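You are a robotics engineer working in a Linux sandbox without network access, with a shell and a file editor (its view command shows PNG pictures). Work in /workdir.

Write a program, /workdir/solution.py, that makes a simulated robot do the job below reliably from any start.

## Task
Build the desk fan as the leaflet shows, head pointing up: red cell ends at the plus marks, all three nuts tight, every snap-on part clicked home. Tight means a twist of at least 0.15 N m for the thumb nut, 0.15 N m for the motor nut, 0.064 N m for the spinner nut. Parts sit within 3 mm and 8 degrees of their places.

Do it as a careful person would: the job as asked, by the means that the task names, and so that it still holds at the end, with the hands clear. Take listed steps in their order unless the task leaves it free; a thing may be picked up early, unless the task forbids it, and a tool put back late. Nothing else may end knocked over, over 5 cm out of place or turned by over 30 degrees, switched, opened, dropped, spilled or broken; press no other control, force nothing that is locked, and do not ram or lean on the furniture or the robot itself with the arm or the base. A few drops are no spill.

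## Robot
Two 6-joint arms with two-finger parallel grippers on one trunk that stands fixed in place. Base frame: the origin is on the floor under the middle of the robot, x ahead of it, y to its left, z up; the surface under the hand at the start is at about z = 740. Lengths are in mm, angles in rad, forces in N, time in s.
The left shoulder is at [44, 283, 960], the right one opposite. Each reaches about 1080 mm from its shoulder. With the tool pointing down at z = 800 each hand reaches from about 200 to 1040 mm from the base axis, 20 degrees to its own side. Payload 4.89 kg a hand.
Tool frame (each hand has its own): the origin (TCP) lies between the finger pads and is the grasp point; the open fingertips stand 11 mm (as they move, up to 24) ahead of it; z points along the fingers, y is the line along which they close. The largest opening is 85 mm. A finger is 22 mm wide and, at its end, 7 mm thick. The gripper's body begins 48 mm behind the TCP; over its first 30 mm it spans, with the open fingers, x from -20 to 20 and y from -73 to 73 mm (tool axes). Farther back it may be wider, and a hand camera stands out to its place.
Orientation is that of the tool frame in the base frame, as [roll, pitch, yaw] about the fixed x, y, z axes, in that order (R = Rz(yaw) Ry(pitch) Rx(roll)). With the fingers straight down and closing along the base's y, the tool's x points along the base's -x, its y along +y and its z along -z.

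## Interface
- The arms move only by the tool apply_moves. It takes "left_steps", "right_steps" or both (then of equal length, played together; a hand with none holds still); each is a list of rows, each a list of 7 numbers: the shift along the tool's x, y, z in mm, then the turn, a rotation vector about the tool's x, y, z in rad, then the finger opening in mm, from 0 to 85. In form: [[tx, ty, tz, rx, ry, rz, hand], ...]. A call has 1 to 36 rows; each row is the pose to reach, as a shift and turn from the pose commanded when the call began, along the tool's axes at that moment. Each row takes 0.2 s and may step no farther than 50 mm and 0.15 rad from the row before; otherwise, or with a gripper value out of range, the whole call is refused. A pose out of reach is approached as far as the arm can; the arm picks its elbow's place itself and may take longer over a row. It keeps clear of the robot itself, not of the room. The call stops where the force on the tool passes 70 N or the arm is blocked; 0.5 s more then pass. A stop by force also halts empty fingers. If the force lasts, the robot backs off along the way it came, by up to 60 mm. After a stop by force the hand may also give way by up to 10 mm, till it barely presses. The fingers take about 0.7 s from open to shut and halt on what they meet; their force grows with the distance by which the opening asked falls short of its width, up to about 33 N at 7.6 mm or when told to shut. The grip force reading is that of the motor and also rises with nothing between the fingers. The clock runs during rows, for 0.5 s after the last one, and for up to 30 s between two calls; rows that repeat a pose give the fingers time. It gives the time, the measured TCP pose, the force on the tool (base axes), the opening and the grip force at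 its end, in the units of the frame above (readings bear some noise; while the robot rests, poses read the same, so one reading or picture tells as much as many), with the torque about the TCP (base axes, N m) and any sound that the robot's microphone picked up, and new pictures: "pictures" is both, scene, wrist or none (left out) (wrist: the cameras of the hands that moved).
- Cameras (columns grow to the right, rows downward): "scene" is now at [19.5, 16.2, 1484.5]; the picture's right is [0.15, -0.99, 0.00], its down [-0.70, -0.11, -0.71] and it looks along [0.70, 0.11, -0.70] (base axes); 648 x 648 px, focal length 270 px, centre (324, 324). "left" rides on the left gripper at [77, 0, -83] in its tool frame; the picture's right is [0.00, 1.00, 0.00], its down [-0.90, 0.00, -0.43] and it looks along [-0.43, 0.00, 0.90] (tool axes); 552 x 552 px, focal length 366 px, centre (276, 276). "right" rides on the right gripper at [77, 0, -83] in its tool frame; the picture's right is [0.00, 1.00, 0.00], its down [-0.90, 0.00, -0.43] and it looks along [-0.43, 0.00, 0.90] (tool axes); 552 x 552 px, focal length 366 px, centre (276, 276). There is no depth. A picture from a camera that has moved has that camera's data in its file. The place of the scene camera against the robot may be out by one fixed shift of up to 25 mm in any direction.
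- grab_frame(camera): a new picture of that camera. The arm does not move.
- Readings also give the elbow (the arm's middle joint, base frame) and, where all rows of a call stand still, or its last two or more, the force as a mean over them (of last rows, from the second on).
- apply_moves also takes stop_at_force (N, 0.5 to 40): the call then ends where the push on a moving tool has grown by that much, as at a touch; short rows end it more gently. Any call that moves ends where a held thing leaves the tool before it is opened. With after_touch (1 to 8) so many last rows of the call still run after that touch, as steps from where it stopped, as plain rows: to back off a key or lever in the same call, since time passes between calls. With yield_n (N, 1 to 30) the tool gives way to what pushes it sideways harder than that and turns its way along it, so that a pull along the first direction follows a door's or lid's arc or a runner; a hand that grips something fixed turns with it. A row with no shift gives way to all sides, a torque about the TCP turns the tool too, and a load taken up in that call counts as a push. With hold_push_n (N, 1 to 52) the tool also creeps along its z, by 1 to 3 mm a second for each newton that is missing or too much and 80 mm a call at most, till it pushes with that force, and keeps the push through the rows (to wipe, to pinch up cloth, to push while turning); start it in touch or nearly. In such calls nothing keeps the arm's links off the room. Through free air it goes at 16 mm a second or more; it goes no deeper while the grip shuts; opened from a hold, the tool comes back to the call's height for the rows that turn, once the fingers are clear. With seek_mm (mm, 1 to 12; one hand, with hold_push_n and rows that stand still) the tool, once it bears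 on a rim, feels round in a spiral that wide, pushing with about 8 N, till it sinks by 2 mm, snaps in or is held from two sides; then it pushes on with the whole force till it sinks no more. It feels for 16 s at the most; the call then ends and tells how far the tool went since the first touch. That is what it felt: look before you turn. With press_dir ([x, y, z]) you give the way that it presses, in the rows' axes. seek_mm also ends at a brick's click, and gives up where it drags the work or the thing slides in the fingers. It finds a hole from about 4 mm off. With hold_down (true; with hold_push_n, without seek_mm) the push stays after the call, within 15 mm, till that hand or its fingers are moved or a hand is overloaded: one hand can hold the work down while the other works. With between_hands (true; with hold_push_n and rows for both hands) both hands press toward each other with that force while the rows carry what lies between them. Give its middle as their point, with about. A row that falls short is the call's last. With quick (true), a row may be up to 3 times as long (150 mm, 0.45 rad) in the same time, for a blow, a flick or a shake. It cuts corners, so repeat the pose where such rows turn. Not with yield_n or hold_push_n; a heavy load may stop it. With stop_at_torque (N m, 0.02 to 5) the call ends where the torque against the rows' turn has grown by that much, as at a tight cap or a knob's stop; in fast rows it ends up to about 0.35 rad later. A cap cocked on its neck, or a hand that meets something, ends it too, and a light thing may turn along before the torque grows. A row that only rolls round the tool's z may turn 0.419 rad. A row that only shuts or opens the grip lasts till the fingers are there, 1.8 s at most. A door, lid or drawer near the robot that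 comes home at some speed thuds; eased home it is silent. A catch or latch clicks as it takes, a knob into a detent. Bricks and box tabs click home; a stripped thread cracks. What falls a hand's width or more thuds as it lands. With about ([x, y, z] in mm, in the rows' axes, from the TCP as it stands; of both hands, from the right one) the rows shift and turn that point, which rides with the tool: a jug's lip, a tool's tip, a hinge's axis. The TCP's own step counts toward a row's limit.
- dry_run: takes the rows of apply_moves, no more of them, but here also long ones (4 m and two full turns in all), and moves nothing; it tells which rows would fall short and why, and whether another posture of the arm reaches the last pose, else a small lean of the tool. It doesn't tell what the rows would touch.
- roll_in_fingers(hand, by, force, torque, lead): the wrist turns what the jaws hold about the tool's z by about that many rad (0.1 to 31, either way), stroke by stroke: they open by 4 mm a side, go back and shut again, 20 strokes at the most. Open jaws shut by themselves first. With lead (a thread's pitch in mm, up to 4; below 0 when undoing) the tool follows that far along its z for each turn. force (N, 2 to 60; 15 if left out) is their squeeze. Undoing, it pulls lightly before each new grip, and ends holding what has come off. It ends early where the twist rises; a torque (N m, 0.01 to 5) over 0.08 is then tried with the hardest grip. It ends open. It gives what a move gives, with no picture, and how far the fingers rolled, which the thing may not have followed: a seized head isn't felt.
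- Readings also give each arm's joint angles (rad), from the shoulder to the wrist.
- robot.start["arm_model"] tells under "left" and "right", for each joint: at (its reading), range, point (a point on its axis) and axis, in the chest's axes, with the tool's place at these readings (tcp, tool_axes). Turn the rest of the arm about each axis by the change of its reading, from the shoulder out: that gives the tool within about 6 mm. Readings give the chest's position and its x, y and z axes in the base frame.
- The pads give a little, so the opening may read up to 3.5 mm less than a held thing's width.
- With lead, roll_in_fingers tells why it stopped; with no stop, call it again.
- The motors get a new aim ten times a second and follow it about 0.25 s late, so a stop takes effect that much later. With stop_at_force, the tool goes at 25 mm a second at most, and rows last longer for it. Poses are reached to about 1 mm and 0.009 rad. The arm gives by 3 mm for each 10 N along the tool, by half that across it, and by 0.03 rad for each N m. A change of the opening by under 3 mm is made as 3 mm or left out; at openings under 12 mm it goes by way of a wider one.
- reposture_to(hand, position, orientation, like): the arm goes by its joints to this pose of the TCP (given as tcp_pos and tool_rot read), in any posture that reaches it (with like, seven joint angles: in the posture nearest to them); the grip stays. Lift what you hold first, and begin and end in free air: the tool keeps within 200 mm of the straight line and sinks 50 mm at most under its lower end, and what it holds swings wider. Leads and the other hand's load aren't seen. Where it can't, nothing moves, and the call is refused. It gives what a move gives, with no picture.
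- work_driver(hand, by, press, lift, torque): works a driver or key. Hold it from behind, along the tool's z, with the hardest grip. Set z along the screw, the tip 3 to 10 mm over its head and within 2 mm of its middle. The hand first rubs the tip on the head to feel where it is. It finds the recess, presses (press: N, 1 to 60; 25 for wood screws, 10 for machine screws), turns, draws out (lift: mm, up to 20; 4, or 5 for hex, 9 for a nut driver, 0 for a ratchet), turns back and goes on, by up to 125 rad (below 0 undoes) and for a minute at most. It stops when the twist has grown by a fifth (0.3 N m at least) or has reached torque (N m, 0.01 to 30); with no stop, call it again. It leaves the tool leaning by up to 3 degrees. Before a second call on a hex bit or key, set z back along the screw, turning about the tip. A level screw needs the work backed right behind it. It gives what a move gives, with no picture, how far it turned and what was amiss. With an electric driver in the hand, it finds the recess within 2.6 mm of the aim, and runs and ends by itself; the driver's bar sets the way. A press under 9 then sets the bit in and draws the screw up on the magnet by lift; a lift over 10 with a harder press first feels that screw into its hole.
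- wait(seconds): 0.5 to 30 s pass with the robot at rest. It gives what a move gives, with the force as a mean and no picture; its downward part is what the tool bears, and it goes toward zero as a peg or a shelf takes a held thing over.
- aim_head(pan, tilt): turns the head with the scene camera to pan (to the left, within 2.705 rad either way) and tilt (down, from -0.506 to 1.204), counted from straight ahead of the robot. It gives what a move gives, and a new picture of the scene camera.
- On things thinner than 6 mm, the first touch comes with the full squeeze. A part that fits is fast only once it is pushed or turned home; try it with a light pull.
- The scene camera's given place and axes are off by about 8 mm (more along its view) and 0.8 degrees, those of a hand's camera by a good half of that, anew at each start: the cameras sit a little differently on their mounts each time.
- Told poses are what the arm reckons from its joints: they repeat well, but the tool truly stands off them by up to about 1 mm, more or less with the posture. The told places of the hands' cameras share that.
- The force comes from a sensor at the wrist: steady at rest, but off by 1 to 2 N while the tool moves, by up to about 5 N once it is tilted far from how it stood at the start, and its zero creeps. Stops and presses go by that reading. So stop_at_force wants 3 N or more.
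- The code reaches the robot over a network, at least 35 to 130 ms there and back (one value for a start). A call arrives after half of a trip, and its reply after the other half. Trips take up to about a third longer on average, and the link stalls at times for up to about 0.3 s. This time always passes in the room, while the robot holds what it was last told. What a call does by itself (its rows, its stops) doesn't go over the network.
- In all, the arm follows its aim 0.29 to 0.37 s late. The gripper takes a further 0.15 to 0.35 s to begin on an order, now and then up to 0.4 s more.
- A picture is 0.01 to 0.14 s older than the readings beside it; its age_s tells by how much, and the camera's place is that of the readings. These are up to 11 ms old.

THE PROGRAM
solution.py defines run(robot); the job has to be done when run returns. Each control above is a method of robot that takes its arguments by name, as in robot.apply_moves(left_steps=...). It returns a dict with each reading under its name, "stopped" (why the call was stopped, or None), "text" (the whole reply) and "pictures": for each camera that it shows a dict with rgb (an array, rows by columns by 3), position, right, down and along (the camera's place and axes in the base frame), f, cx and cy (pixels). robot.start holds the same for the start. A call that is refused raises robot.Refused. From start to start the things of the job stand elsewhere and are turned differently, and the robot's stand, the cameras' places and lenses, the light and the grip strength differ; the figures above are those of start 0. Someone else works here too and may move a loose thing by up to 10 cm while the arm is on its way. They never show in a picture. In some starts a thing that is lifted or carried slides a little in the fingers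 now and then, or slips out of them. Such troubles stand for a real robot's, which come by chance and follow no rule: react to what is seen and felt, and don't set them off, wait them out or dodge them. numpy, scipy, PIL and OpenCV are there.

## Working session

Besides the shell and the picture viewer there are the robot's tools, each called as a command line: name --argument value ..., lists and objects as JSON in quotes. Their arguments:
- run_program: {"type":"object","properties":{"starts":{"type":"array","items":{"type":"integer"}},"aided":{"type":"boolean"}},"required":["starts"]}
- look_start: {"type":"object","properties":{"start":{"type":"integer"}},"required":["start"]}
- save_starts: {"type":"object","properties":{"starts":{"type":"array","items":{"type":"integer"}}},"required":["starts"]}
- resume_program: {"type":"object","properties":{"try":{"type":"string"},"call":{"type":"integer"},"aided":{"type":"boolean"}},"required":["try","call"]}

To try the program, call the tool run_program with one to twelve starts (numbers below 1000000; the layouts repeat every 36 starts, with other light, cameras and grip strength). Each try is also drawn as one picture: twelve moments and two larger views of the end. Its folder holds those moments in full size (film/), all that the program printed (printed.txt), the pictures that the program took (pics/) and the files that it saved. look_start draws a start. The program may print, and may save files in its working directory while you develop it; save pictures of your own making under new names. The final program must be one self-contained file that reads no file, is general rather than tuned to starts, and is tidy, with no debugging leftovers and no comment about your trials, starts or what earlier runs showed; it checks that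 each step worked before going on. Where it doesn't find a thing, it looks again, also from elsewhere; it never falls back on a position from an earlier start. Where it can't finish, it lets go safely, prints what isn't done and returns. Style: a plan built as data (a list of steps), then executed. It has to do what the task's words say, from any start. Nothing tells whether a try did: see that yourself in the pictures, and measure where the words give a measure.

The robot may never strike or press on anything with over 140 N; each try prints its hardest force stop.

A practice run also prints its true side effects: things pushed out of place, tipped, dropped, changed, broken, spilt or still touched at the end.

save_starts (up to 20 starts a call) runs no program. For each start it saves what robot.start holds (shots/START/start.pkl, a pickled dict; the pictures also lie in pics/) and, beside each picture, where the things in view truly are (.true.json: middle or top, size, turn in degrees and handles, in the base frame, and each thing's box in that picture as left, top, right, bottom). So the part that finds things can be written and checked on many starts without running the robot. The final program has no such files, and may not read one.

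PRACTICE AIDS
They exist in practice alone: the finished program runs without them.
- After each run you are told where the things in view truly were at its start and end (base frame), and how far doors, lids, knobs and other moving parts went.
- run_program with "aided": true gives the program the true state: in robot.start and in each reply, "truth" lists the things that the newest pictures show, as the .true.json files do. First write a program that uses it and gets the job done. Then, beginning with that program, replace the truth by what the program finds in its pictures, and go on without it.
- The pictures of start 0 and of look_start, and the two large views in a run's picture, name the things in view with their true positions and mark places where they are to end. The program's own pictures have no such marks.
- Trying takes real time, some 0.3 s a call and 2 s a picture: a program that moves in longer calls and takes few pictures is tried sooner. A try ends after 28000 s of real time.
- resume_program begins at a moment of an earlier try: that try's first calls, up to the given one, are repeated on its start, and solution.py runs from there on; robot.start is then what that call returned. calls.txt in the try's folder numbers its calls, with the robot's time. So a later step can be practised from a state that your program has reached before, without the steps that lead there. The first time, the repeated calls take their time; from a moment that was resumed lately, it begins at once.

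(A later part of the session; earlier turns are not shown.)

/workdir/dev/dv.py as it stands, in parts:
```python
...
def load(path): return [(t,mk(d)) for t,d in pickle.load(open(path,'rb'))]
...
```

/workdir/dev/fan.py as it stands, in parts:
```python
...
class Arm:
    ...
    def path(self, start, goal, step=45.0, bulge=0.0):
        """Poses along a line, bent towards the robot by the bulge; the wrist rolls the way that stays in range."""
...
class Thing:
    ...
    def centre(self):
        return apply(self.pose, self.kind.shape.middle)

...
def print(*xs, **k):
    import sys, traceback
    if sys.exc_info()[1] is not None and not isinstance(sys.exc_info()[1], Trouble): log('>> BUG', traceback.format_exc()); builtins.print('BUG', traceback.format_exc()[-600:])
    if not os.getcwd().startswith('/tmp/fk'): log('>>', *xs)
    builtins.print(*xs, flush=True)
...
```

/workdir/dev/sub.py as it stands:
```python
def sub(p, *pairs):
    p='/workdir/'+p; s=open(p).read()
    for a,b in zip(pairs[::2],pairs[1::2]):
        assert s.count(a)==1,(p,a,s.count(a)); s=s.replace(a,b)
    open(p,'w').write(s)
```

run_program --starts '[20,21,22,23,24,25,26,27,28,29,30,31]'

```text
start 20: the program ran to its end; ended at 1694 s after 820 calls; force stops 0; side effects: none; picture: runs/023_start20/film.png
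truly, at the start (base frame, mm): round fan base middle [722.0, 195.0, 772.0], turned -89.0 degrees; steel ballast middle [563.0, 199.0, 750.0], turned -7.0 degrees; long cell middle [651.0, 506.0, 749.0], turned -95.0 degrees; long cell middle [622.0, 640.0, 749.0], turned -27.0 degrees; fan yoke middle [731.0, 378.0, 781.0], turned -91.0 degrees; motor guard middle [632.0, -7.0, 769.0], turned -87.0 degrees; large motor middle [787.0, 82.0, 774.0], turned 13.0 degrees; large rotor middle [743.0, 556.0, 751.0], turned 88.0 degrees; domed guard middle [681.0, -249.0, 759.0], turned -89.0 degrees; speed board middle [878.0, 406.0, 755.0], turned 34.0 degrees; base deck middle [609.0, 375.0, 750.0], turned -89.0 degrees; speed knob middle [795.0, 438.0, 747.0], turned -159.0 degrees; thumb nut middle [504.0, 141.0, 748.0], turned 102.0 degrees; pivot cap middle [892.0, 564.0, 748.0], turned -147.0 degrees; pivot cap middle [835.0, 217.0, 748.0], turned -115.0 degrees; motor nut middle [846.0, -2.0, 749.0], turned -86.0 degrees
truly, at the end (base frame, mm): round fan base middle [725.0, 196.0, 772.0], turned -90.0 degrees; fan yoke middle [726.0, 196.0, 823.0], turned 89.0 degrees; motor guard middle [726.0, 196.0, 845.0], turned -91.0 degrees; large rotor middle [725.0, 199.0, 864.0], turned 17.0 degrees; domed guard middle [726.0, 196.0, 889.0], turned -91.0 degrees; base deck middle [725.0, 196.0, 776.0], turned -90.0 degrees; speed knob middle [682.0, 196.0, 781.0], turned -90.0 degrees; pivot cap middle [724.0, 110.0, 864.0], turned 89.0 degrees; pivot cap middle [727.0, 281.0, 864.0], turned -91.0 degrees; motor nut middle [726.0, 196.0, 843.0], turned -57.0 degrees; guard rivet middle [809.0, 194.0, 878.0], turned -167.0 degrees; guard rivet middle [643.0,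 198.0, 878.0], turned -128.0 degrees; hub plug middle [726.0, 196.0, 907.0], turned -3.0 degrees; cell holder middle [592.0, 530.0, 750.0], turned -87.0 degrees
The cell has shifted in the fingers.
The fan is built.

start 21: the program ran to its end; ended at 2042 s after 901 calls; force stops 0; side effects: none; picture: runs/023_start21/film.png
truly, at the start (base frame, mm): round fan base middle [674.0, 25.0, 772.0], turned -85.0 degrees; steel ballast middle [556.0, 88.0, 750.0], turned -111.0 degrees; long cell middle [545.0, 500.0, 749.0], turned 23.0 degrees; long cell middle [592.0, 376.0, 757.0], turned 3.0 degrees; fan yoke middle [744.0, 215.0, 781.0], turned -84.0 degrees; motor guard middle [644.0, -176.0, 769.0], turned -80.0 degrees; large motor middle [564.0, 28.0, 774.0], turned 80.0 degrees; large rotor middle [841.0, 412.0, 751.0], turned -19.0 degrees; domed guard middle [685.0, -416.0, 759.0], turned -162.0 degrees; speed board middle [706.0, 399.0, 755.0], turned 54.0 degrees; base deck middle [586.0, 225.0, 750.0], turned 171.0 degrees; speed knob middle [880.0, 93.0, 747.0], turned -18.0 degrees; thumb nut middle [517.0, 25.0, 748.0], turned -86.0 degrees; pivot cap middle [859.0, -195.0, 748.0], turned 90.0 degrees; pivot cap middle [806.0, 183.0, 748.0], turned 10.0 degrees; motor nut middle [834.0, -71.0, 749.0], turned -95.0 degrees
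truly, at the end (base frame, mm): round fan base middle [680.0, 24.0, 772.0], turned -83.0 degrees; fan yoke middle [680.0, 24.0, 823.0], turned -84.0 degrees; motor guard middle [681.0, 25.0, 845.0], turned -84.0 degrees; large rotor middle [683.0, 26.0, 864.0], turned -47.0 degrees; domed guard middle [681.0, 25.0, 889.0], turned -84.0 degrees; base deck middle [680.0, 24.0, 776.0], turned -83.0 degrees; speed knob middle [638.0, 19.0, 781.0], turned -83.0 degrees; pivot cap middle [689.0, -61.0, 864.0], turned 96.0 degrees; pivot cap middle [672.0, 110.0, 864.0], turned -84.0 degrees; motor nut middle [681.0, 25.0, 843.0], turned -75.0 degrees; guard rivet middle [763.0, 33.0, 878.0], turned 13.0 degrees; guard rivet middle [598.0, 17.0, 878.0], turned 159.0 degrees; hub plug middle [681.0, 25.0, 907.0], turned -124.0 degrees; cell holder middle [592.0, 380.0, 750.0], turned -87.0 degrees
The cell has shifted in the fingers.
The cell has shifted in the fingers.
speed board: the fingers did not close on the speed board.
speed board: the speed board is no longer as it was.
The fan is built.

start 22: the program ran to its end; ended at 1911 s after 877 calls; force stops 0; side effects: none; picture: runs/023_start22/film.png
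truly, at the start (base frame, mm): round fan base middle [743.0, 79.0, 772.0], turned -98.0 degrees; steel ballast middle [903.0, 154.0, 750.0], turned 124.0 degrees; long cell middle [751.0, 447.0, 749.0], turned -85.0 degrees; long cell middle [631.0, 429.0, 757.0], turned 7.0 degrees; fan yoke middle [818.0, 273.0, 781.0], turned -85.0 degrees; motor guard middle [646.0, -117.0, 769.0], turned -86.0 degrees; large motor middle [930.0, -145.0, 774.0], turned -103.0 degrees; large rotor middle [921.0, 496.0, 751.0], turned -97.0 degrees; domed guard middle [918.0, -329.0, 759.0], turned 129.0 degrees; speed board middle [898.0, 262.0, 755.0], turned -106.0 degrees; base deck middle [685.0, 277.0, 750.0], turned -99.0 degrees; speed knob middle [940.0, 57.0, 747.0], turned 65.0 degrees; thumb nut middle [582.0, 81.0, 748.0], turned -100.0 degrees; pivot cap middle [621.0, 166.0, 748.0], turned 100.0 degrees; pivot cap middle [803.0, 453.0, 748.0], turned -110.0 degrees; motor nut middle [909.0, -63.0, 749.0], turned 71.0 degrees
truly, at the end (base frame, mm): round fan base middle [745.0, 81.0, 772.0], turned -100.0 degrees; fan yoke middle [745.0, 81.0, 823.0], turned -101.0 degrees; motor guard middle [746.0, 81.0, 845.0], turned -101.0 degrees; large rotor middle [747.0, 80.0, 864.0], turned -137.0 degrees; domed guard middle [745.0, 81.0, 889.0], turned 79.0 degrees; base deck middle [745.0, 81.0, 776.0], turned -99.0 degrees; speed knob middle [703.0, 88.0, 781.0], turned -100.0 degrees; pivot cap middle [728.0, -4.0, 864.0], turned 79.0 degrees; pivot cap middle [762.0, 165.0, 864.0], turned 79.0 degrees; motor nut middle [746.0, 81.0, 843.0], turned 47.0 degrees; guard rivet middle [827.0, 65.0, 878.0], turned 88.0 degrees; guard rivet middle [664.0, 97.0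, 878.0], turned 4.0 degrees; hub plug middle [745.0, 81.0, 907.0], turned 89.0 degrees; cell holder middle [631.0, 433.0, 750.0], turned -83.0 degrees
The fan is built.

start 23: the program ran to its end; ended at 1843 s after 862 calls; force stops 0; side effects: none; picture: runs/023_start23/film.png
truly, at the start (base frame, mm): round fan base middle [691.0, -20.0, 772.0], turned -80.0 degrees; steel ballast middle [569.0, 31.0, 750.0], turned 146.0 degrees; long cell middle [709.0, 447.0, 749.0], turned -83.0 degrees; long cell middle [573.0, 471.0, 749.0], turned -45.0 degrees; fan yoke middle [750.0, 171.0, 781.0], turned -90.0 degrees; motor guard middle [619.0, -235.0, 769.0], turned -86.0 degrees; large motor middle [850.0, -13.0, 774.0], turned 93.0 degrees; large rotor middle [828.0, 431.0, 751.0], turned 110.0 degrees; domed guard middle [716.0, -487.0, 759.0], turned -86.0 degrees; speed board middle [830.0, 197.0, 755.0], turned -63.0 degrees; base deck middle [636.0, 170.0, 750.0], turned -90.0 degrees; speed knob middle [785.0, 317.0, 747.0], turned 179.0 degrees; thumb nut middle [543.0, -86.0, 748.0], turned -102.0 degrees; pivot cap middle [849.0, 131.0, 748.0], turned -157.0 degrees; pivot cap middle [842.0, 71.0, 748.0], turned 125.0 degrees; motor nut middle [821.0, -107.0, 749.0], turned 78.0 degrees
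truly, at the end (base frame, mm): round fan base middle [694.0, -22.0, 772.0], turned -77.0 degrees; fan yoke middle [694.0, -22.0, 823.0], turned -79.0 degrees; motor guard middle [694.0, -22.0, 845.0], turned -79.0 degrees; large rotor middle [692.0, -22.0, 864.0], turned 102.0 degrees; domed guard middle [694.0, -22.0, 889.0], turned -79.0 degrees; base deck middle [694.0, -22.0, 776.0], turned -77.0 degrees; speed knob middle [652.0, -31.0, 781.0], turned -77.0 degrees; pivot cap middle [711.0, -107.0, 864.0], turned 102.0 degrees; pivot cap middle [677.0, 62.0, 864.0], turned 101.0 degrees; motor nut middle [694.0, -22.0, 843.0], turned -17.0 degrees; guard rivet middle [613.0, -39.0, 878.0], turned 163.0 degrees; guard rivet middle [775.0, -6.0, 878.0], turned 3.0 degrees; hub plug middle [694.0, -22.0, 907.0], turned 13.0 degrees; cell holder middle [592.0, 330.0, 750.0], turned -87.0 degrees
The cell has shifted in the fingers.
motor: the motor slipped out of the fingers.
The fan is built.

start 24: the program ran to its end; ended at 2105 s after 928 calls; force stops 0; side effects: none; picture: runs/023_start24/film.png
truly, at the start (base frame, mm): round fan base middle [822.0, 36.0, 772.0], turned -90.0 degrees; steel ballast middle [609.0, 339.0, 750.0], turned 53.0 degrees; long cell middle [770.0, 381.0, 749.0], turned 109.0 degrees; long cell middle [702.0, 513.0, 749.0], turned 124.0 degrees; fan yoke middle [833.0, 232.0, 781.0], turned -82.0 degrees; motor guard middle [740.0, -171.0, 769.0], turned -85.0 degrees; large motor middle [888.0, -259.0, 774.0], turned -176.0 degrees; large rotor middle [923.0, 480.0, 751.0], turned -138.0 degrees; domed guard middle [821.0, -403.0, 759.0], turned 125.0 degrees; speed board middle [976.0, 270.0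, 755.0], turned -86.0 degrees; base deck middle [701.0, 199.0, 750.0], turned -84.0 degrees; speed knob middle [983.0, 157.0, 747.0], turned 87.0 degrees; thumb nut middle [699.0, 12.0, 748.0], turned -85.0 degrees; pivot cap middle [917.0, 267.0, 748.0], turned -71.0 degrees; pivot cap middle [945.0, 71.0, 748.0], turned -31.0 degrees; motor nut middle [970.0, -209.0, 749.0], turned -10.0 degrees
truly, at the end (base frame, mm): round fan base middle [824.0, 36.0, 772.0], turned -92.0 degrees; fan yoke middle [824.0, 37.0, 823.0], turned -93.0 degrees; motor guard middle [824.0, 37.0, 845.0], turned -93.0 degrees; large rotor middle [823.0, 35.0, 864.0], turned 159.0 degrees; domed guard middle [823.0, 37.0, 889.0], turned 86.0 degrees; base deck middle [824.0, 36.0, 776.0], turned -93.0 degrees; speed knob middle [781.0, 38.0, 781.0], turned -92.0 degrees; pivot cap middle [819.0, -49.0, 864.0], turned -93.0 degrees; pivot cap middle [829.0, 123.0, 864.0], turned -93.0 degrees; motor nut middle [824.0, 37.0, 843.0], turned -13.0 degrees; guard rivet middle [907.0, 32.0, 878.0], turned -147.0 degrees; guard rivet middle [741.0, 42.0, 878.0], turned 48.0 degrees; hub plug middle [823.0, 37.0, 907.0], turned -151.0 degrees; cell holder middle [692.0, 380.0, 750.0], turned -87.0 degrees
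first cell: the fingers met something on their way to the cell.
first cell: the cell is no longer as it was.
The yoke has shifted in the fingers.
The fan is built.

start 25: the program ran to its end; ended at 2566 s after 1153 calls; force stops 0; side effects: none; picture: runs/023_start25/film.png
truly, at the start (base frame, mm): round fan base middle [669.0, 69.0, 772.0], turned -87.0 degrees; steel ballast middle [475.0, 118.0, 750.0], turned -62.0 degrees; long cell middle [467.0, 446.0, 749.0], turned 142.0 degrees; long cell middle [629.0, 577.0, 749.0], turned 144.0 degrees; fan yoke middle [697.0, 275.0, 781.0], turned -93.0 degrees; motor guard middle [572.0, -120.0, 769.0], turned -86.0 degrees; large motor middle [725.0, -128.0, 774.0], turned 114.0 degrees; large rotor middle [791.0, 542.0, 751.0], turned -2.0 degrees; domed guard middle [832.0, -313.0, 759.0], turned 68.0 degrees; speed board middle [774.0, 273.0, 755.0], turned -72.0 degrees; base deck middle [543.0, 251.0, 750.0], turned -9.0 degrees; speed knob middle [823.0, 148.0, 747.0], turned -142.0 degrees; thumb nut middle [555.0, 132.0, 748.0], turned -23.0 degrees; pivot cap middle [624.0, 407.0, 748.0], turned -104.0 degrees; pivot cap middle [753.0, 208.0, 748.0], turned -172.0 degrees; motor nut middle [728.0, -66.0, 749.0], turned -101.0 degrees
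truly, at the end (base frame, mm): round fan base middle [673.0, 70.0, 772.0], turned -87.0 degrees; fan yoke middle [673.0, 70.0, 823.0], turned 92.0 degrees; motor guard middle [673.0, 70.0, 845.0], turned -88.0 degrees; large rotor middle [674.0, 72.0, 864.0], turned -52.0 degrees; domed guard middle [673.0, 71.0, 889.0], turned 92.0 degrees; base deck middle [673.0, 70.0, 776.0], turned -88.0 degrees; speed knob middle [630.0, 68.0, 781.0], turned -87.0 degrees; pivot cap middle [670.0, 156.0, 864.0], turned -88.0 degrees; pivot cap middle [675.0, -16.0, 864.0], turned 92.0 degrees; motor nut middle [673.0, 70.0, 843.0], turned -144.0 degrees; guard rivet middle [756.0, 73.0, 878.0], turned -142.0 degrees; guard rivet middle [590.0, 68.0, 878.0], turned -77.0 degrees; hub plug middle [673.0, 71.0, 907.0], turned 19.0 degrees; cell holder middle [542.0, 430.0, 750.0], turned -87.0 degrees
The cell has shifted in the fingers.
The speed board has shifted in the fingers.
The yoke has shifted in the fingers.
second pivot cap: the pivot cap slipped out of the fingers.
second pivot cap: the pivot cap slipped out of the fingers.
Trouble: the fingers met something on their way to the pivot cap.
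Trouble: the fingers met something on their way to the pivot cap.
Trouble: the fingers met something on their way to the pivot cap.
Trouble: the fingers met something on their way to the pivot cap.
second pivot cap: no pivot cap is seen standing ready.
Trouble: the fingers met something on their way to the pivot cap.
Trouble: the fingers met something on their way to the pivot cap.
The pivot cap has shifted in the fingers.
The push pin has shifted in the fingers.
The fan is built.

start 26: the program ran to its end; ended at 2046 s after 921 calls; force stops 0; side effects: none; picture: runs/023_start26/film.png
truly, at the start (base frame, mm): round fan base middle [833.0, -30.0, 772.0], turned -90.0 degrees; steel ballast middle [625.0, -6.0, 750.0], turned -88.0 degrees; long cell middle [710.0, 476.0, 749.0], turned 92.0 degrees; long cell middle [773.0, 299.0, 749.0], turned 79.0 degrees; fan yoke middle [857.0, 189.0, 781.0], turned -93.0 degrees; motor guard middle [722.0, -220.0, 769.0], turned -86.0 degrees; large motor middle [962.0, -24.0, 774.0], turned 81.0 degrees; large rotor middle [929.0, 436.0, 751.0], turned -123.0 degrees; domed guard middle [813.0, -450.0, 759.0], turned 152.0 degrees; speed board middle [917.0, 134.0, 755.0], turned 75.0 degrees; base deck middle [714.0, 160.0, 750.0], turned -103.0 degrees; speed knob middle [962.0, 26.0, 747.0], turned -28.0 degrees; thumb nut middle [693.0, -78.0, 748.0], turned 126.0 degrees; pivot cap middle [921.0, 225.0, 748.0], turned -36.0 degrees; pivot cap middle [972.0, -131.0, 748.0], turned -106.0 degrees; motor nut middle [872.0, -264.0, 749.0], turned 13.0 degrees
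truly, at the end (base frame, mm): round fan base middle [832.0, -33.0, 772.0], turned -92.0 degrees; fan yoke middle [832.0, -32.0, 823.0], turned 87.0 degrees; motor guard middle [832.0, -32.0, 845.0], turned -93.0 degrees; large rotor middle [834.0, -33.0, 864.0], turned -127.0 degrees; domed guard middle [831.0, -32.0, 889.0], turned -93.0 degrees; base deck middle [832.0, -33.0, 776.0], turned -91.0 degrees; speed knob middle [789.0, -31.0, 781.0], turned -92.0 degrees; pivot cap middle [836.0, 54.0, 864.0], turned -93.0 degrees; pivot cap middle [827.0, -118.0, 864.0], turned -93.0 degrees; motor nut middle [832.0, -32.0, 843.0], turned -4.0 degrees; guard rivet middle [749.0, -28.0, 878.0], turned -20.0 degrees; guard rivet middle [915.0, -36.0, 878.0], turned 168.0 degrees; hub plug middle [831.0, -32.0, 907.0], turned 44.0 degrees; cell holder middle [692.0, 330.0, 750.0], turned -87.0 degrees
The cell has shifted in the fingers.
The fan is built.

start 27: the program ran to its end; ended at 2060 s after 922 calls; force stops 0; side effects: none; picture: runs/023_start27/film.png
truly, at the start (base frame, mm): round fan base middle [746.0, 77.0, 772.0], turned -87.0 degrees; steel ballast middle [554.0, 20.0, 750.0], turned 145.0 degrees; long cell middle [692.0, 568.0, 749.0], turned 93.0 degrees; long cell middle [696.0, 522.0, 749.0], turned 162.0 degrees; fan yoke middle [799.0, 287.0, 781.0], turned -107.0 degrees; motor guard middle [674.0, -115.0, 769.0], turned -88.0 degrees; large motor middle [934.0, 32.0, 774.0], turned -121.0 degrees; large rotor middle [901.0, 504.0, 751.0], turned -31.0 degrees; domed guard middle [961.0, -363.0, 759.0], turned 59.0 degrees; speed board middle [903.0, 270.0, 755.0], turned 97.0 degrees; base deck middle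 [631.0, 264.0, 750.0], turned -29.0 degrees; speed knob middle [831.0, -77.0, 747.0], turned 57.0 degrees; thumb nut middle [625.0, 127.0, 748.0], turned -55.0 degrees; pivot cap middle [884.0, 74.0, 748.0], turned -24.0 degrees; pivot cap middle [909.0, 140.0, 748.0], turned -58.0 degrees; motor nut middle [884.0, -153.0, 749.0], turned -39.0 degrees
truly, at the end (base frame, mm): round fan base middle [747.0, 77.0, 772.0], turned -89.0 degrees; fan yoke middle [748.0, 77.0, 823.0], turned 90.0 degrees; motor guard middle [748.0, 77.0, 845.0], turned -90.0 degrees; large rotor middle [750.0, 79.0, 864.0], turned -54.0 degrees; domed guard middle [749.0, 76.0, 889.0], turned 90.0 degrees; base deck middle [747.0, 77.0, 776.0], turned -89.0 degrees; speed knob middle [704.0, 76.0, 781.0], turned -90.0 degrees; pivot cap middle [748.0, -9.0, 864.0], turned -90.0 degrees; pivot cap middle [748.0, 163.0, 864.0], turned -90.0 degrees; motor nut middle [748.0, 77.0, 843.0], turned -25.0 degrees; guard rivet middle [831.0, 76.0, 878.0], turned -68.0 degrees; guard rivet middle [665.0, 77.0, 878.0], turned 55.0 degrees; hub plug middle [749.0, 76.0, 907.0], turned 176.0 degrees; cell holder middle [642.0, 430.0, 750.0], turned -87.0 degrees
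The cell has shifted in the fingers.
second cell: the cell is no longer as it was.
domed guard: the domed guard is no longer as it was.
domed guard: the domed guard is no longer as it was.
The fan is built.

start 28: the program ran to its end; ended at 2265 s after 1076 calls; force stops 0; side effects: none; picture: runs/023_start28/film.png
truly, at the start (base frame, mm): round fan base middle [698.0, -9.0, 772.0], turned -93.0 degrees; steel ballast middle [577.0, 24.0, 750.0], turned 116.0 degrees; long cell middle [612.0, 374.0, 757.0], turned 15.0 degrees; long cell middle [628.0, 457.0, 749.0], turned 163.0 degrees; fan yoke middle [789.0, 217.0, 781.0], turned -91.0 degrees; motor guard middle [678.0, -195.0, 769.0], turned -89.0 degrees; large motor middle [587.0, -361.0, 774.0], turned -132.0 degrees; large rotor middle [816.0, 412.0, 751.0], turned 112.0 degrees; domed guard middle [827.0, -415.0, 759.0], turned -73.0 degrees; speed board middle [912.0, 50.0, 755.0], turned -147.0 degrees; base deck middle [629.0, 169.0, 750.0], turned 3.0 degrees; speed knob middle [939.0, 103.0, 747.0], turned -8.0 degrees; thumb nut middle [584.0, -57.0, 748.0], turned 152.0 degrees; pivot cap middle [847.0, 153.0, 748.0], turned -4.0 degrees; pivot cap middle [851.0, -95.0, 748.0], turned -93.0 degrees; motor nut middle [832.0, -167.0, 749.0], turned -177.0 degrees
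truly, at the end (base frame, mm): round fan base middle [701.0, -8.0, 772.0], turned -95.0 degrees; fan yoke middle [701.0, -8.0, 823.0], turned -96.0 degrees; motor guard middle [701.0, -7.0, 845.0], turned -96.0 degrees; large rotor middle [698.0, -6.0, 864.0], turned 84.0 degrees; domed guard middle [701.0, -6.0, 889.0], turned -96.0 degrees; base deck middle [701.0, -8.0, 776.0], turned -95.0 degrees; speed knob middle [658.0, -4.0, 781.0], turned -94.0 degrees; pivot cap middle [710.0, 78.0, 864.0], turned -96.0 degrees; pivot cap middle [692.0, -93.0, 864.0], turned -96.0 degrees; motor nut middle [701.0, -7.0, 843.0], turned -166.0 degrees; guard rivet middle [618.0, 2.0, 878.0], turned -85.0 degrees; guard rivet middle [783.0, -16.0, 878.0], turned -108.0 degrees; hub plug middle [701.0, -6.0, 907.0], turned -97.0 degrees; cell holder middle [621.0, 341.0, 750.0], turned -75.0 degrees
The cell has shifted in the fingers.
motor guard: the motor guard is no longer as it was.
motor guard: the motor guard is no longer as it was.
The pivot cap has shifted in the fingers.
second push pin: the fingers did not close on the push pin.
second push pin: the push pin is no longer as it was.
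second push pin: the push pin is no longer as it was.
second push pin: no push pin is seen standing ready.
The fan is built.

start 29: the program ran to its end; ended at 2026 s after 946 calls; force stops 0; side effects: none; picture: runs/023_start29/film.png
truly, at the start (base frame, mm): round fan base middle [720.0, 173.0, 772.0], turned -87.0 degrees; steel ballast middle [686.0, 396.0, 750.0], turned 101.0 degrees; long cell middle [600.0, 653.0, 749.0], turned 162.0 degrees; long cell middle [693.0, 530.0, 749.0], turned -34.0 degrees; fan yoke middle [751.0, 361.0, 781.0], turned -84.0 degrees; motor guard middle [602.0, -22.0, 769.0], turned -85.0 degrees; large motor middle [594.0, 198.0, 774.0], turned 59.0 degrees; large rotor middle [818.0, 625.0, 751.0], turned -177.0 degrees; domed guard middle [729.0, -271.0, 759.0], turned -11.0 degrees; speed board middle [936.0, 472.0, 755.0], turned 129.0 degrees; base deck middle [543.0, 366.0, 750.0], turned -63.0 degrees; speed knob middle [848.0, 405.0, 747.0], turned 153.0 degrees; thumb nut middle [593.0, 144.0, 748.0], turned 99.0 degrees; pivot cap middle [815.0, 336.0, 748.0], turned 44.0 degrees; pivot cap middle [882.0, 161.0, 748.0], turned 134.0 degrees; motor nut middle [854.0, 64.0, 749.0], turned 152.0 degrees
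truly, at the end (base frame, mm): round fan base middle [722.0, 172.0, 772.0], turned -87.0 degrees; fan yoke middle [723.0, 172.0, 823.0], turned 92.0 degrees; motor guard middle [723.0, 171.0, 845.0], turned -88.0 degrees; large rotor middle [723.0, 169.0, 864.0], turned 164.0 degrees; domed guard middle [724.0, 171.0, 889.0], turned 92.0 degrees; base deck middle [722.0, 172.0, 776.0], turned -87.0 degrees; speed knob middle [679.0, 170.0, 781.0], turned -87.0 degrees; pivot cap middle [720.0, 258.0, 864.0], turned 92.0 degrees; pivot cap middle [725.0, 86.0, 864.0], turned 92.0 degrees; motor nut middle [723.0, 171.0, 843.0], turned 125.0 degrees; guard rivet middle [806.0, 174.0, 878.0], turned 35.0 degrees; guard rivet middle [640.0, 169.0, 878.0], turned -143.0 degrees; hub plug middle [724.0, 171.0, 907.0], turned -79.0 degrees; cell holder middle [592.0, 530.0, 750.0], turned -87.0 degrees
ballast: the ballast slipped out of the fingers.
yoke: the yoke slipped out of the fingers.
The yoke has shifted in the fingers.
second pivot cap: the pivot cap slipped out of the fingers.
rotor: the rotor slipped out of the fingers.
The fan is built.

start 30: the program ran to its end; ended at 1927 s after 863 calls; force stops 0; side effects: none; picture: runs/023_start30/film.png
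truly, at the start (base frame, mm): round fan base middle [719.0, 123.0, 772.0], turned -86.0 degrees; steel ballast middle [514.0, 165.0, 750.0], turned 172.0 degrees; long cell middle [572.0, 584.0, 749.0], turned -130.0 degrees; long cell middle [510.0, 566.0, 749.0], turned 89.0 degrees; fan yoke middle [771.0, 332.0, 781.0], turned -89.0 degrees; motor guard middle [624.0, -75.0, 769.0], turned -93.0 degrees; large motor middle [838.0, -103.0, 774.0], turned -12.0 degrees; large rotor middle [870.0, 519.0, 751.0], turned 8.0 degrees; domed guard middle [884.0, -283.0, 759.0], turned 11.0 degrees; speed board middle [586.0, 146.0, 755.0], turned 54.0 degrees; base deck middle [581.0, 320.0, 750.0], turned -118.0 degrees; speed knob middle [798.0, 11.0, 747.0], turned -147.0 degrees; thumb nut middle [563.0, 85.0, 748.0], turned -136.0 degrees; pivot cap middle [891.0, 0.0, 748.0], turned 171.0 degrees; pivot cap middle [862.0, 77.0, 748.0], turned -117.0 degrees; motor nut middle [772.0, -64.0, 749.0], turned -178.0 degrees
truly, at the end (base frame, mm): round fan base middle [723.0, 122.0, 772.0], turned -89.0 degrees; fan yoke middle [723.0, 122.0, 823.0], turned 91.0 degrees; motor guard middle [724.0, 122.0, 845.0], turned -89.0 degrees; large rotor middle [724.0, 125.0, 864.0], turned 19.0 degrees; domed guard middle [723.0, 122.0, 889.0], turned 91.0 degrees; base deck middle [723.0, 122.0, 776.0], turned -88.0 degrees; speed knob middle [680.0, 121.0, 781.0], turned -88.0 degrees; pivot cap middle [724.0, 36.0, 864.0], turned -89.0 degrees; pivot cap middle [722.0, 208.0, 864.0], turned 90.0 degrees; motor nut middle [724.0, 122.0, 843.0], turned -161.0 degrees; guard rivet middle [641.0, 121.0, 878.0], turned 0.0 degrees; guard rivet middle [807.0, 123.0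, 878.0], turned 142.0 degrees; hub plug middle [723.0, 122.0, 907.0], turned 56.0 degrees; cell holder middle [592.0, 480.0, 750.0], turned -87.0 degrees
The cell has shifted in the fingers.
The speed board has shifted in the fingers.
The yoke has shifted in the fingers.
The pivot cap has shifted in the fingers.
The fan is built.

start 31: the program ran to its end; ended at 1981 s after 905 calls; force stops 0; side effects: none; picture: runs/023_start31/film.png
truly, at the start (base frame, mm): round fan base middle [763.0, -21.0, 772.0], turned -99.0 degrees; steel ballast middle [622.0, 33.0, 750.0], turned -85.0 degrees; long cell middle [622.0, 455.0, 749.0], turned -128.0 degrees; long cell middle [580.0, 292.0, 753.0], turned -137.0 degrees; fan yoke middle [804.0, 174.0, 781.0], turned -96.0 degrees; motor guard middle [697.0, -218.0, 769.0], turned -95.0 degrees; large motor middle [964.0, -307.0, 774.0], turned -164.0 degrees; large rotor middle [822.0, 383.0, 751.0], turned -84.0 degrees; domed guard middle [827.0, -469.0, 759.0], turned 31.0 degrees; speed board middle [957.0, 346.0, 755.0], turned -10.0 degrees; base deck middle [661.0, 167.0, 750.0], turned -85.0 degrees; speed knob middle [877.0, -82.0, 747.0], turned 124.0 degrees; thumb nut middle [625.0, -69.0, 748.0], turned -130.0 degrees; pivot cap middle [944.0, 269.0, 748.0], turned -13.0 degrees; pivot cap middle [926.0, -146.0, 748.0], turned 168.0 degrees; motor nut middle [899.0, -235.0, 749.0], turned -103.0 degrees
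truly, at the end (base frame, mm): round fan base middle [768.0, -20.0, 772.0], turned -100.0 degrees; fan yoke middle [767.0, -20.0, 823.0], turned -102.0 degrees; motor guard middle [768.0, -19.0, 845.0], turned -102.0 degrees; large rotor middle [769.0, -22.0, 864.0], turned -137.0 degrees; domed guard middle [767.0, -19.0, 889.0], turned 78.0 degrees; base deck middle [768.0, -20.0, 776.0], turned -100.0 degrees; speed knob middle [725.0, -13.0, 781.0], turned -101.0 degrees; pivot cap middle [785.0, 65.0, 864.0], turned -101.0 degrees; pivot cap middle [750.0, -104.0, 864.0], turned -102.0 degrees; motor nut middle [768.0, -19.0, 843.0], turned -85.0 degrees; guard rivet middle [849.0, -36.0, 878.0], turned -44.0 degrees; guard rivet middle [686.0, -2.0, 878.0], turned -176.0 degrees; hub plug middle [767.0, -19.0, 907.0], turned -112.0 degrees; cell holder middle [642.0, 330.0, 750.0], turned -87.0 degrees
ballast: the fingers did not close on the ballast.
ballast: the ballast is no longer as it was.
The cell has shifted in the fingers.
The fan is built.
```

```bash
cd /workdir; ls runs/023_start20 runs/023_start20/film | head -40; ls runs/023_start20/pics | wc -l; ls runs/023_start20/pics | head; head -c 1500 runs/023_start20/calls.txt; echo; grep -c . runs/023_start20/calls.txt; grep -n -i "heard\|click\|snap" runs/023_start20/calls.txt | head -20 | cut -c1-260
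```

```text
runs/023_start20:
calls.txt
film
film.png
pics
printed.txt
solution.py

runs/023_start20/film:
00_0s.png
01_42s.png
02_121s.png
03_174s.png
04_278s.png
05_386s.png
06_599s.png
07_825s.png
08_1016s.png
09_1188s.png
10_1475s.png
11_1694s.png
392
000_left.json
000_left.png
000_right.json
000_right.png
000_scene.json
000_scene.png
001_left.json
001_left.png
002_right.json
002_right.png
1 0.1 s grab_frame
2 1.1 s grab_frame
3 4.9 s apply_moves
4 8.1 s apply_moves
5 8.2 s grab_frame
6 10.2 s apply_moves
7 10.3 s grab_frame
8 12.3 s apply_moves
9 12.4 s grab_frame
10 14.8 s apply_moves
11 14.9 s grab_frame
12 16.9 s apply_moves
13 17.0 s grab_frame
14 19.0 s apply_moves
15 19.1 s grab_frame
16 21.5 s apply_moves
17 21.6 s grab_frame
18 23.6 s apply_moves
19 23.8 s grab_frame
20 26.0 s apply_moves
21 26.1 s grab_frame
22 29.7 s apply_moves
23 33.0 s apply_moves
24 33.0 s grab_frame
25 35.1 s apply_moves
26 35.1 s grab_frame
27 37.2 s apply_moves
28 37.2 s grab_frame
29 39.7 s apply_moves
30 39.7 s grab_frame
31 41.8 s apply_moves
32 41.8 s grab_frame
33 43.9 s apply_moves
34 43.9 s grab_frame
35 70.6 s apply_moves
36 70.7 s grab_frame
37 74.1 s apply_moves
38 74.2 s grab_frame
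39 76.2 s apply_moves
40 76.3 s grab_frame
41 78.3 s apply_moves
42 78.4 s grab_frame
43 81.8 s apply_moves
44 81.9 s grab_frame
45 87.9 s apply_moves
46 92.2 s apply_moves
47 92.3 s grab_frame
48 95.8 s apply_moves
49 95.8 s grab_frame
50 97.9 s apply_moves
51 98.0 s grab_frame
52 100.0 s apply_moves
53 100.1 s grab_frame
54 103.6 s apply_moves
55 103.6 s grab_frame
56 114.1 s apply_moves
57 114.2 s grab_frame
58 117.6 s apply_moves
59 117.7 s grab_frame
60 121.1 s apply_moves
61 121.2 s grab_frame
62 123.8 s apply_moves
63 123.8 s grab_frame
64 128.7 s apply_moves
65 128.8 s grab_frame
66 132.4 s apply_moves
67 136.7 s apply_moves
68 138.5 s apply_moves
69 139.6 s apply_moves
70 141.0 s
820
```

View /workdir/runs/023_start20/film.png

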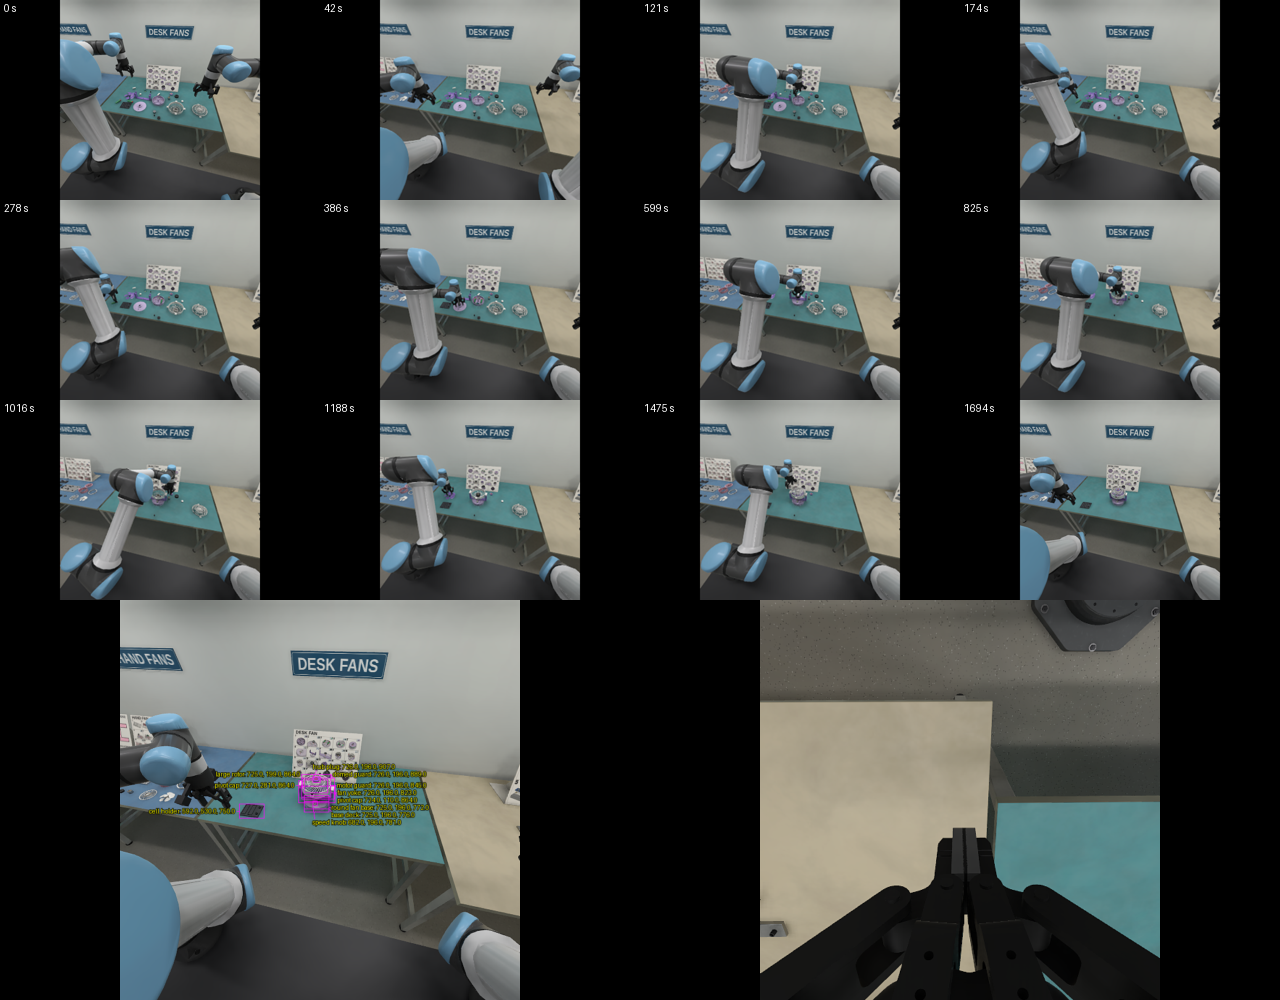

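```bash
cd /workdir; cat runs/023_start20/pics/001_left.json; echo; cat > dev/verify.py <<'EOF'
"""Top-down crops of the base from a run's own pictures: the last one that shows red cell ends."""
import sys, json, glob, numpy as np, cv2
BASES = {20:(725,196),21:(680,24),22:(745,81),23:(694,-22),24:(824,36),25:(673,70),26:(832,-33),27:(747,77),28:(701,-8),29:(722,172),30:(723,122),31:(768,-20),
}
def cam(js):
    j = json.load(open(js)); j = j.get('camera', j) if isinstance(j.get('camera', None), dict) else j
    return j
def ortho(png, centre, z, half=85, n=400):
    j = cam(png[:-4] + '.json')
    P, R, D, A = (np.array(j[k], float) for k in ('position', 'right', 'down', 'along'))
    u = np.linspace(half, -half, n)
    X, Y = np.meshgrid(centre[0] + u, centre[1] + u, indexing='ij')
    d = np.stack([X, Y, np.full_like(X, z)], -1) - P
    w = d @ A
    px, py = j['cx'] + j['f'] * (d @ R) / w, j['cy'] + j['f'] * (d @ D) / w
    ok = (w > 20) & (px > 0) & (py > 0) & (px < 551) & (py < 551)
    if ok.mean() < 0.6 or np.linalg.norm(P - (*centre, z)) > 330: return None, 0
    im = cv2.remap(cv2.imread(png), px.astype('f4'), py.astype('f4'), cv2.INTER_CUBIC)
    return im, ok.mean()
if __name__ == '__main__':
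    run, tiles = sys.argv[1], []
    for s in map(int, sys.argv[2:]):
        c, found = BASES[s], []
        for png in sorted(glob.glob(f'runs/{run}_start{s}/pics/*_left.png') + glob.glob(f'runs/{run}_start{s}/pics/*_right.png'))[:150]:
            im, ok = ortho(png, c, 757)
            if im is None: continue
            hsv = cv2.cvtColor(im, cv2.COLOR_BGR2HSV)[60:340, 60:340]
            red = (((hsv[..., 0] < 8) | (hsv[..., 0] > 172)) & (hsv[..., 1] > 110) & (hsv[..., 2] > 50))
            top, bottom = red[:140].sum(), red[140:].sum()
            if min(top, bottom) > 250: found.append((png, im, min(top, bottom)))
        png, im, _ = max(found[-4:], key=lambda f: f[2])
        print(s, png, len(found))
        im = im.copy(); cv2.putText(im, f'{s} {png.split("/")[-1]}', (4, 18), 0, 0.6, (0, 255, 255), 2); tiles.append(im)
    while len(tiles) % 4: tiles.append(tiles[0] * 0)
    cv2.imwrite(f'view/verify_{run}.png', np.vstack([np.hstack(tiles[k:k + 4]) for k in range(0, len(tiles), 4)]))
EOF
python3 dev/verify.py 023 20 21 22 23 24 25 26 27 28 29 30 31
```

```text
{"position": [580.9, 455.0, 1160.6], "right": [-0.0006, 1.0, -0.0016], "down": [0.9018, 0.0013, 0.4321], "along": [0.4321, -0.0012, -0.9018], "f": 366.0, "cx": 276.0, "cy": 276.0, "age_s": 0.02}Traceback (most recent call last):
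  File "/workdir/dev/verify.py", line 31, in <module>
    png, im, _ = max(found[-4:], key=lambda f: f[2])
                 ~~~^^^^^^^^^^^^^^^^^^^^^^^^^^^^^^^^
ValueError: max() iterable argument is empty
```

```bash
cd /workdir; python3 - <<'EOF'
import sys; sys.path.insert(0,'dev')
from verify import *
s=20; tiles=[]
for png in sorted(glob.glob(f'runs/023_start{s}/pics/*_left.png') + glob.glob(f'runs/023_start{s}/pics/*_right.png'))[:80]:
    im, ok = ortho(png, BASES[s], 757, n=200)
    if im is None: continue
    im=im.copy(); cv2.putText(im, png.split("/")[-1][:-4], (4, 14), 0, 0.5, (0, 255, 255), 1); tiles.append(im)
print(len(tiles))
while len(tiles)%8: tiles.append(tiles[0]*0)
cv2.imwrite('view/v20.png', np.vstack([np.hstack(tiles[k:k + 8]) for k in range(0, len(tiles), 8)]))
EOF
```

```text
34
```

View /workdir/view/v20.png

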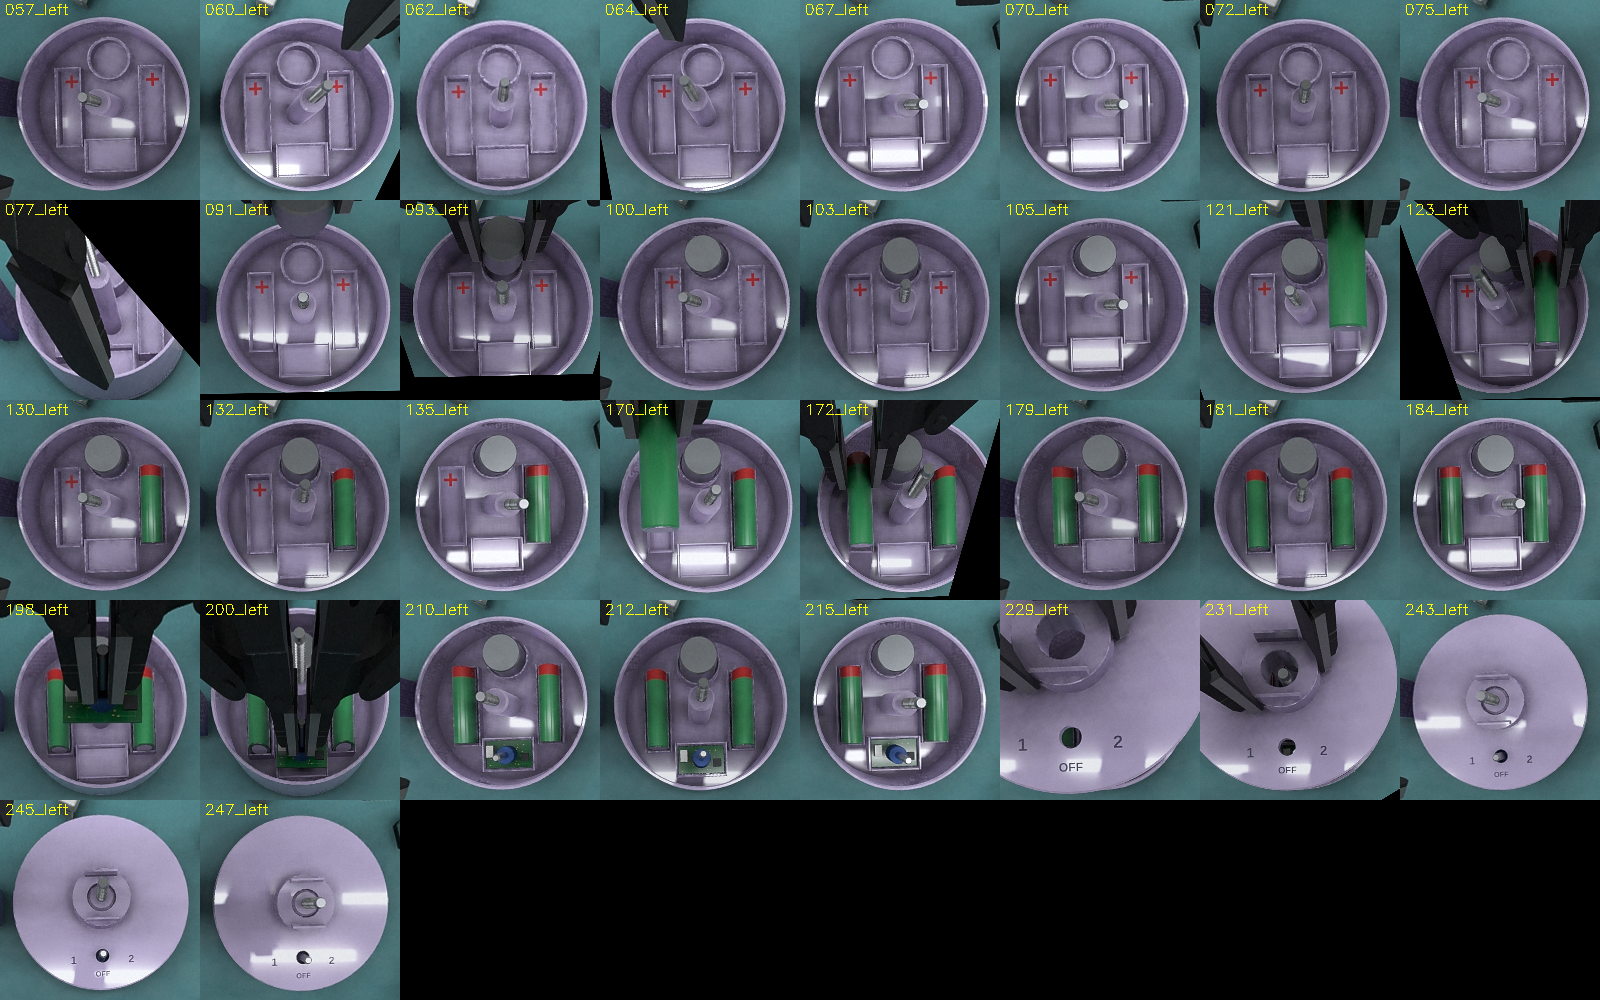

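```bash
cd /workdir; python3 - <<'EOF'
import sys; sys.path.insert(0,'dev')
from sub import sub
sub('dev/verify.py', "top, bottom = red[:140].sum(), red[140:].sum()", "top, bottom = red[:, :140].sum(), red[:, 140:].sum()",
 "if min(top, bottom) > 250: found.append((png, im, min(top, bottom)))", "if min(top, bottom) > 25 and ok > 0.97: found.append((png, im, min(top, bottom)))",
 """        png, im, _ = max(found[-4:], key=lambda f: f[2])
        print(s, png, len(found))
        im = im.copy(); cv2.putText(im, f'{s} {png.split("/")[-1]}', (4, 18), 0, 0.6, (0, 255, 255), 2); tiles.append(im)
    while len(tiles) % 4: tiles.append(tiles[0] * 0)
    cv2.imwrite(f'view/verify_{run}.png', np.vstack([np.hstack(tiles[k:k + 4]) for k in range(0, len(tiles), 4)]))""",
 """        for png, im, _ in (found[1], [f for f in found if f[2] > 250][-2]):
            im = cv2.resize(im, (280, 280), interpolation=cv2.INTER_AREA); cv2.putText(im, f'{s} {png.split("/")[-1][:-4]}', (4, 16), 0, 0.55, (0, 255, 255), 2); tiles.append(im)
    while len(tiles) % 6: tiles.append(tiles[0] * 0)
    cv2.imwrite(f'view/verify_{run}.png', np.vstack([np.hstack(tiles[k:k + 6]) for k in range(0, len(tiles), 6)]))""")
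EOF
python3 dev/verify.py 023 20 21 22 23 24 25 26 27 28 29 30 31; ls view/verify_023.png
```

```text
view/verify_023.png
```

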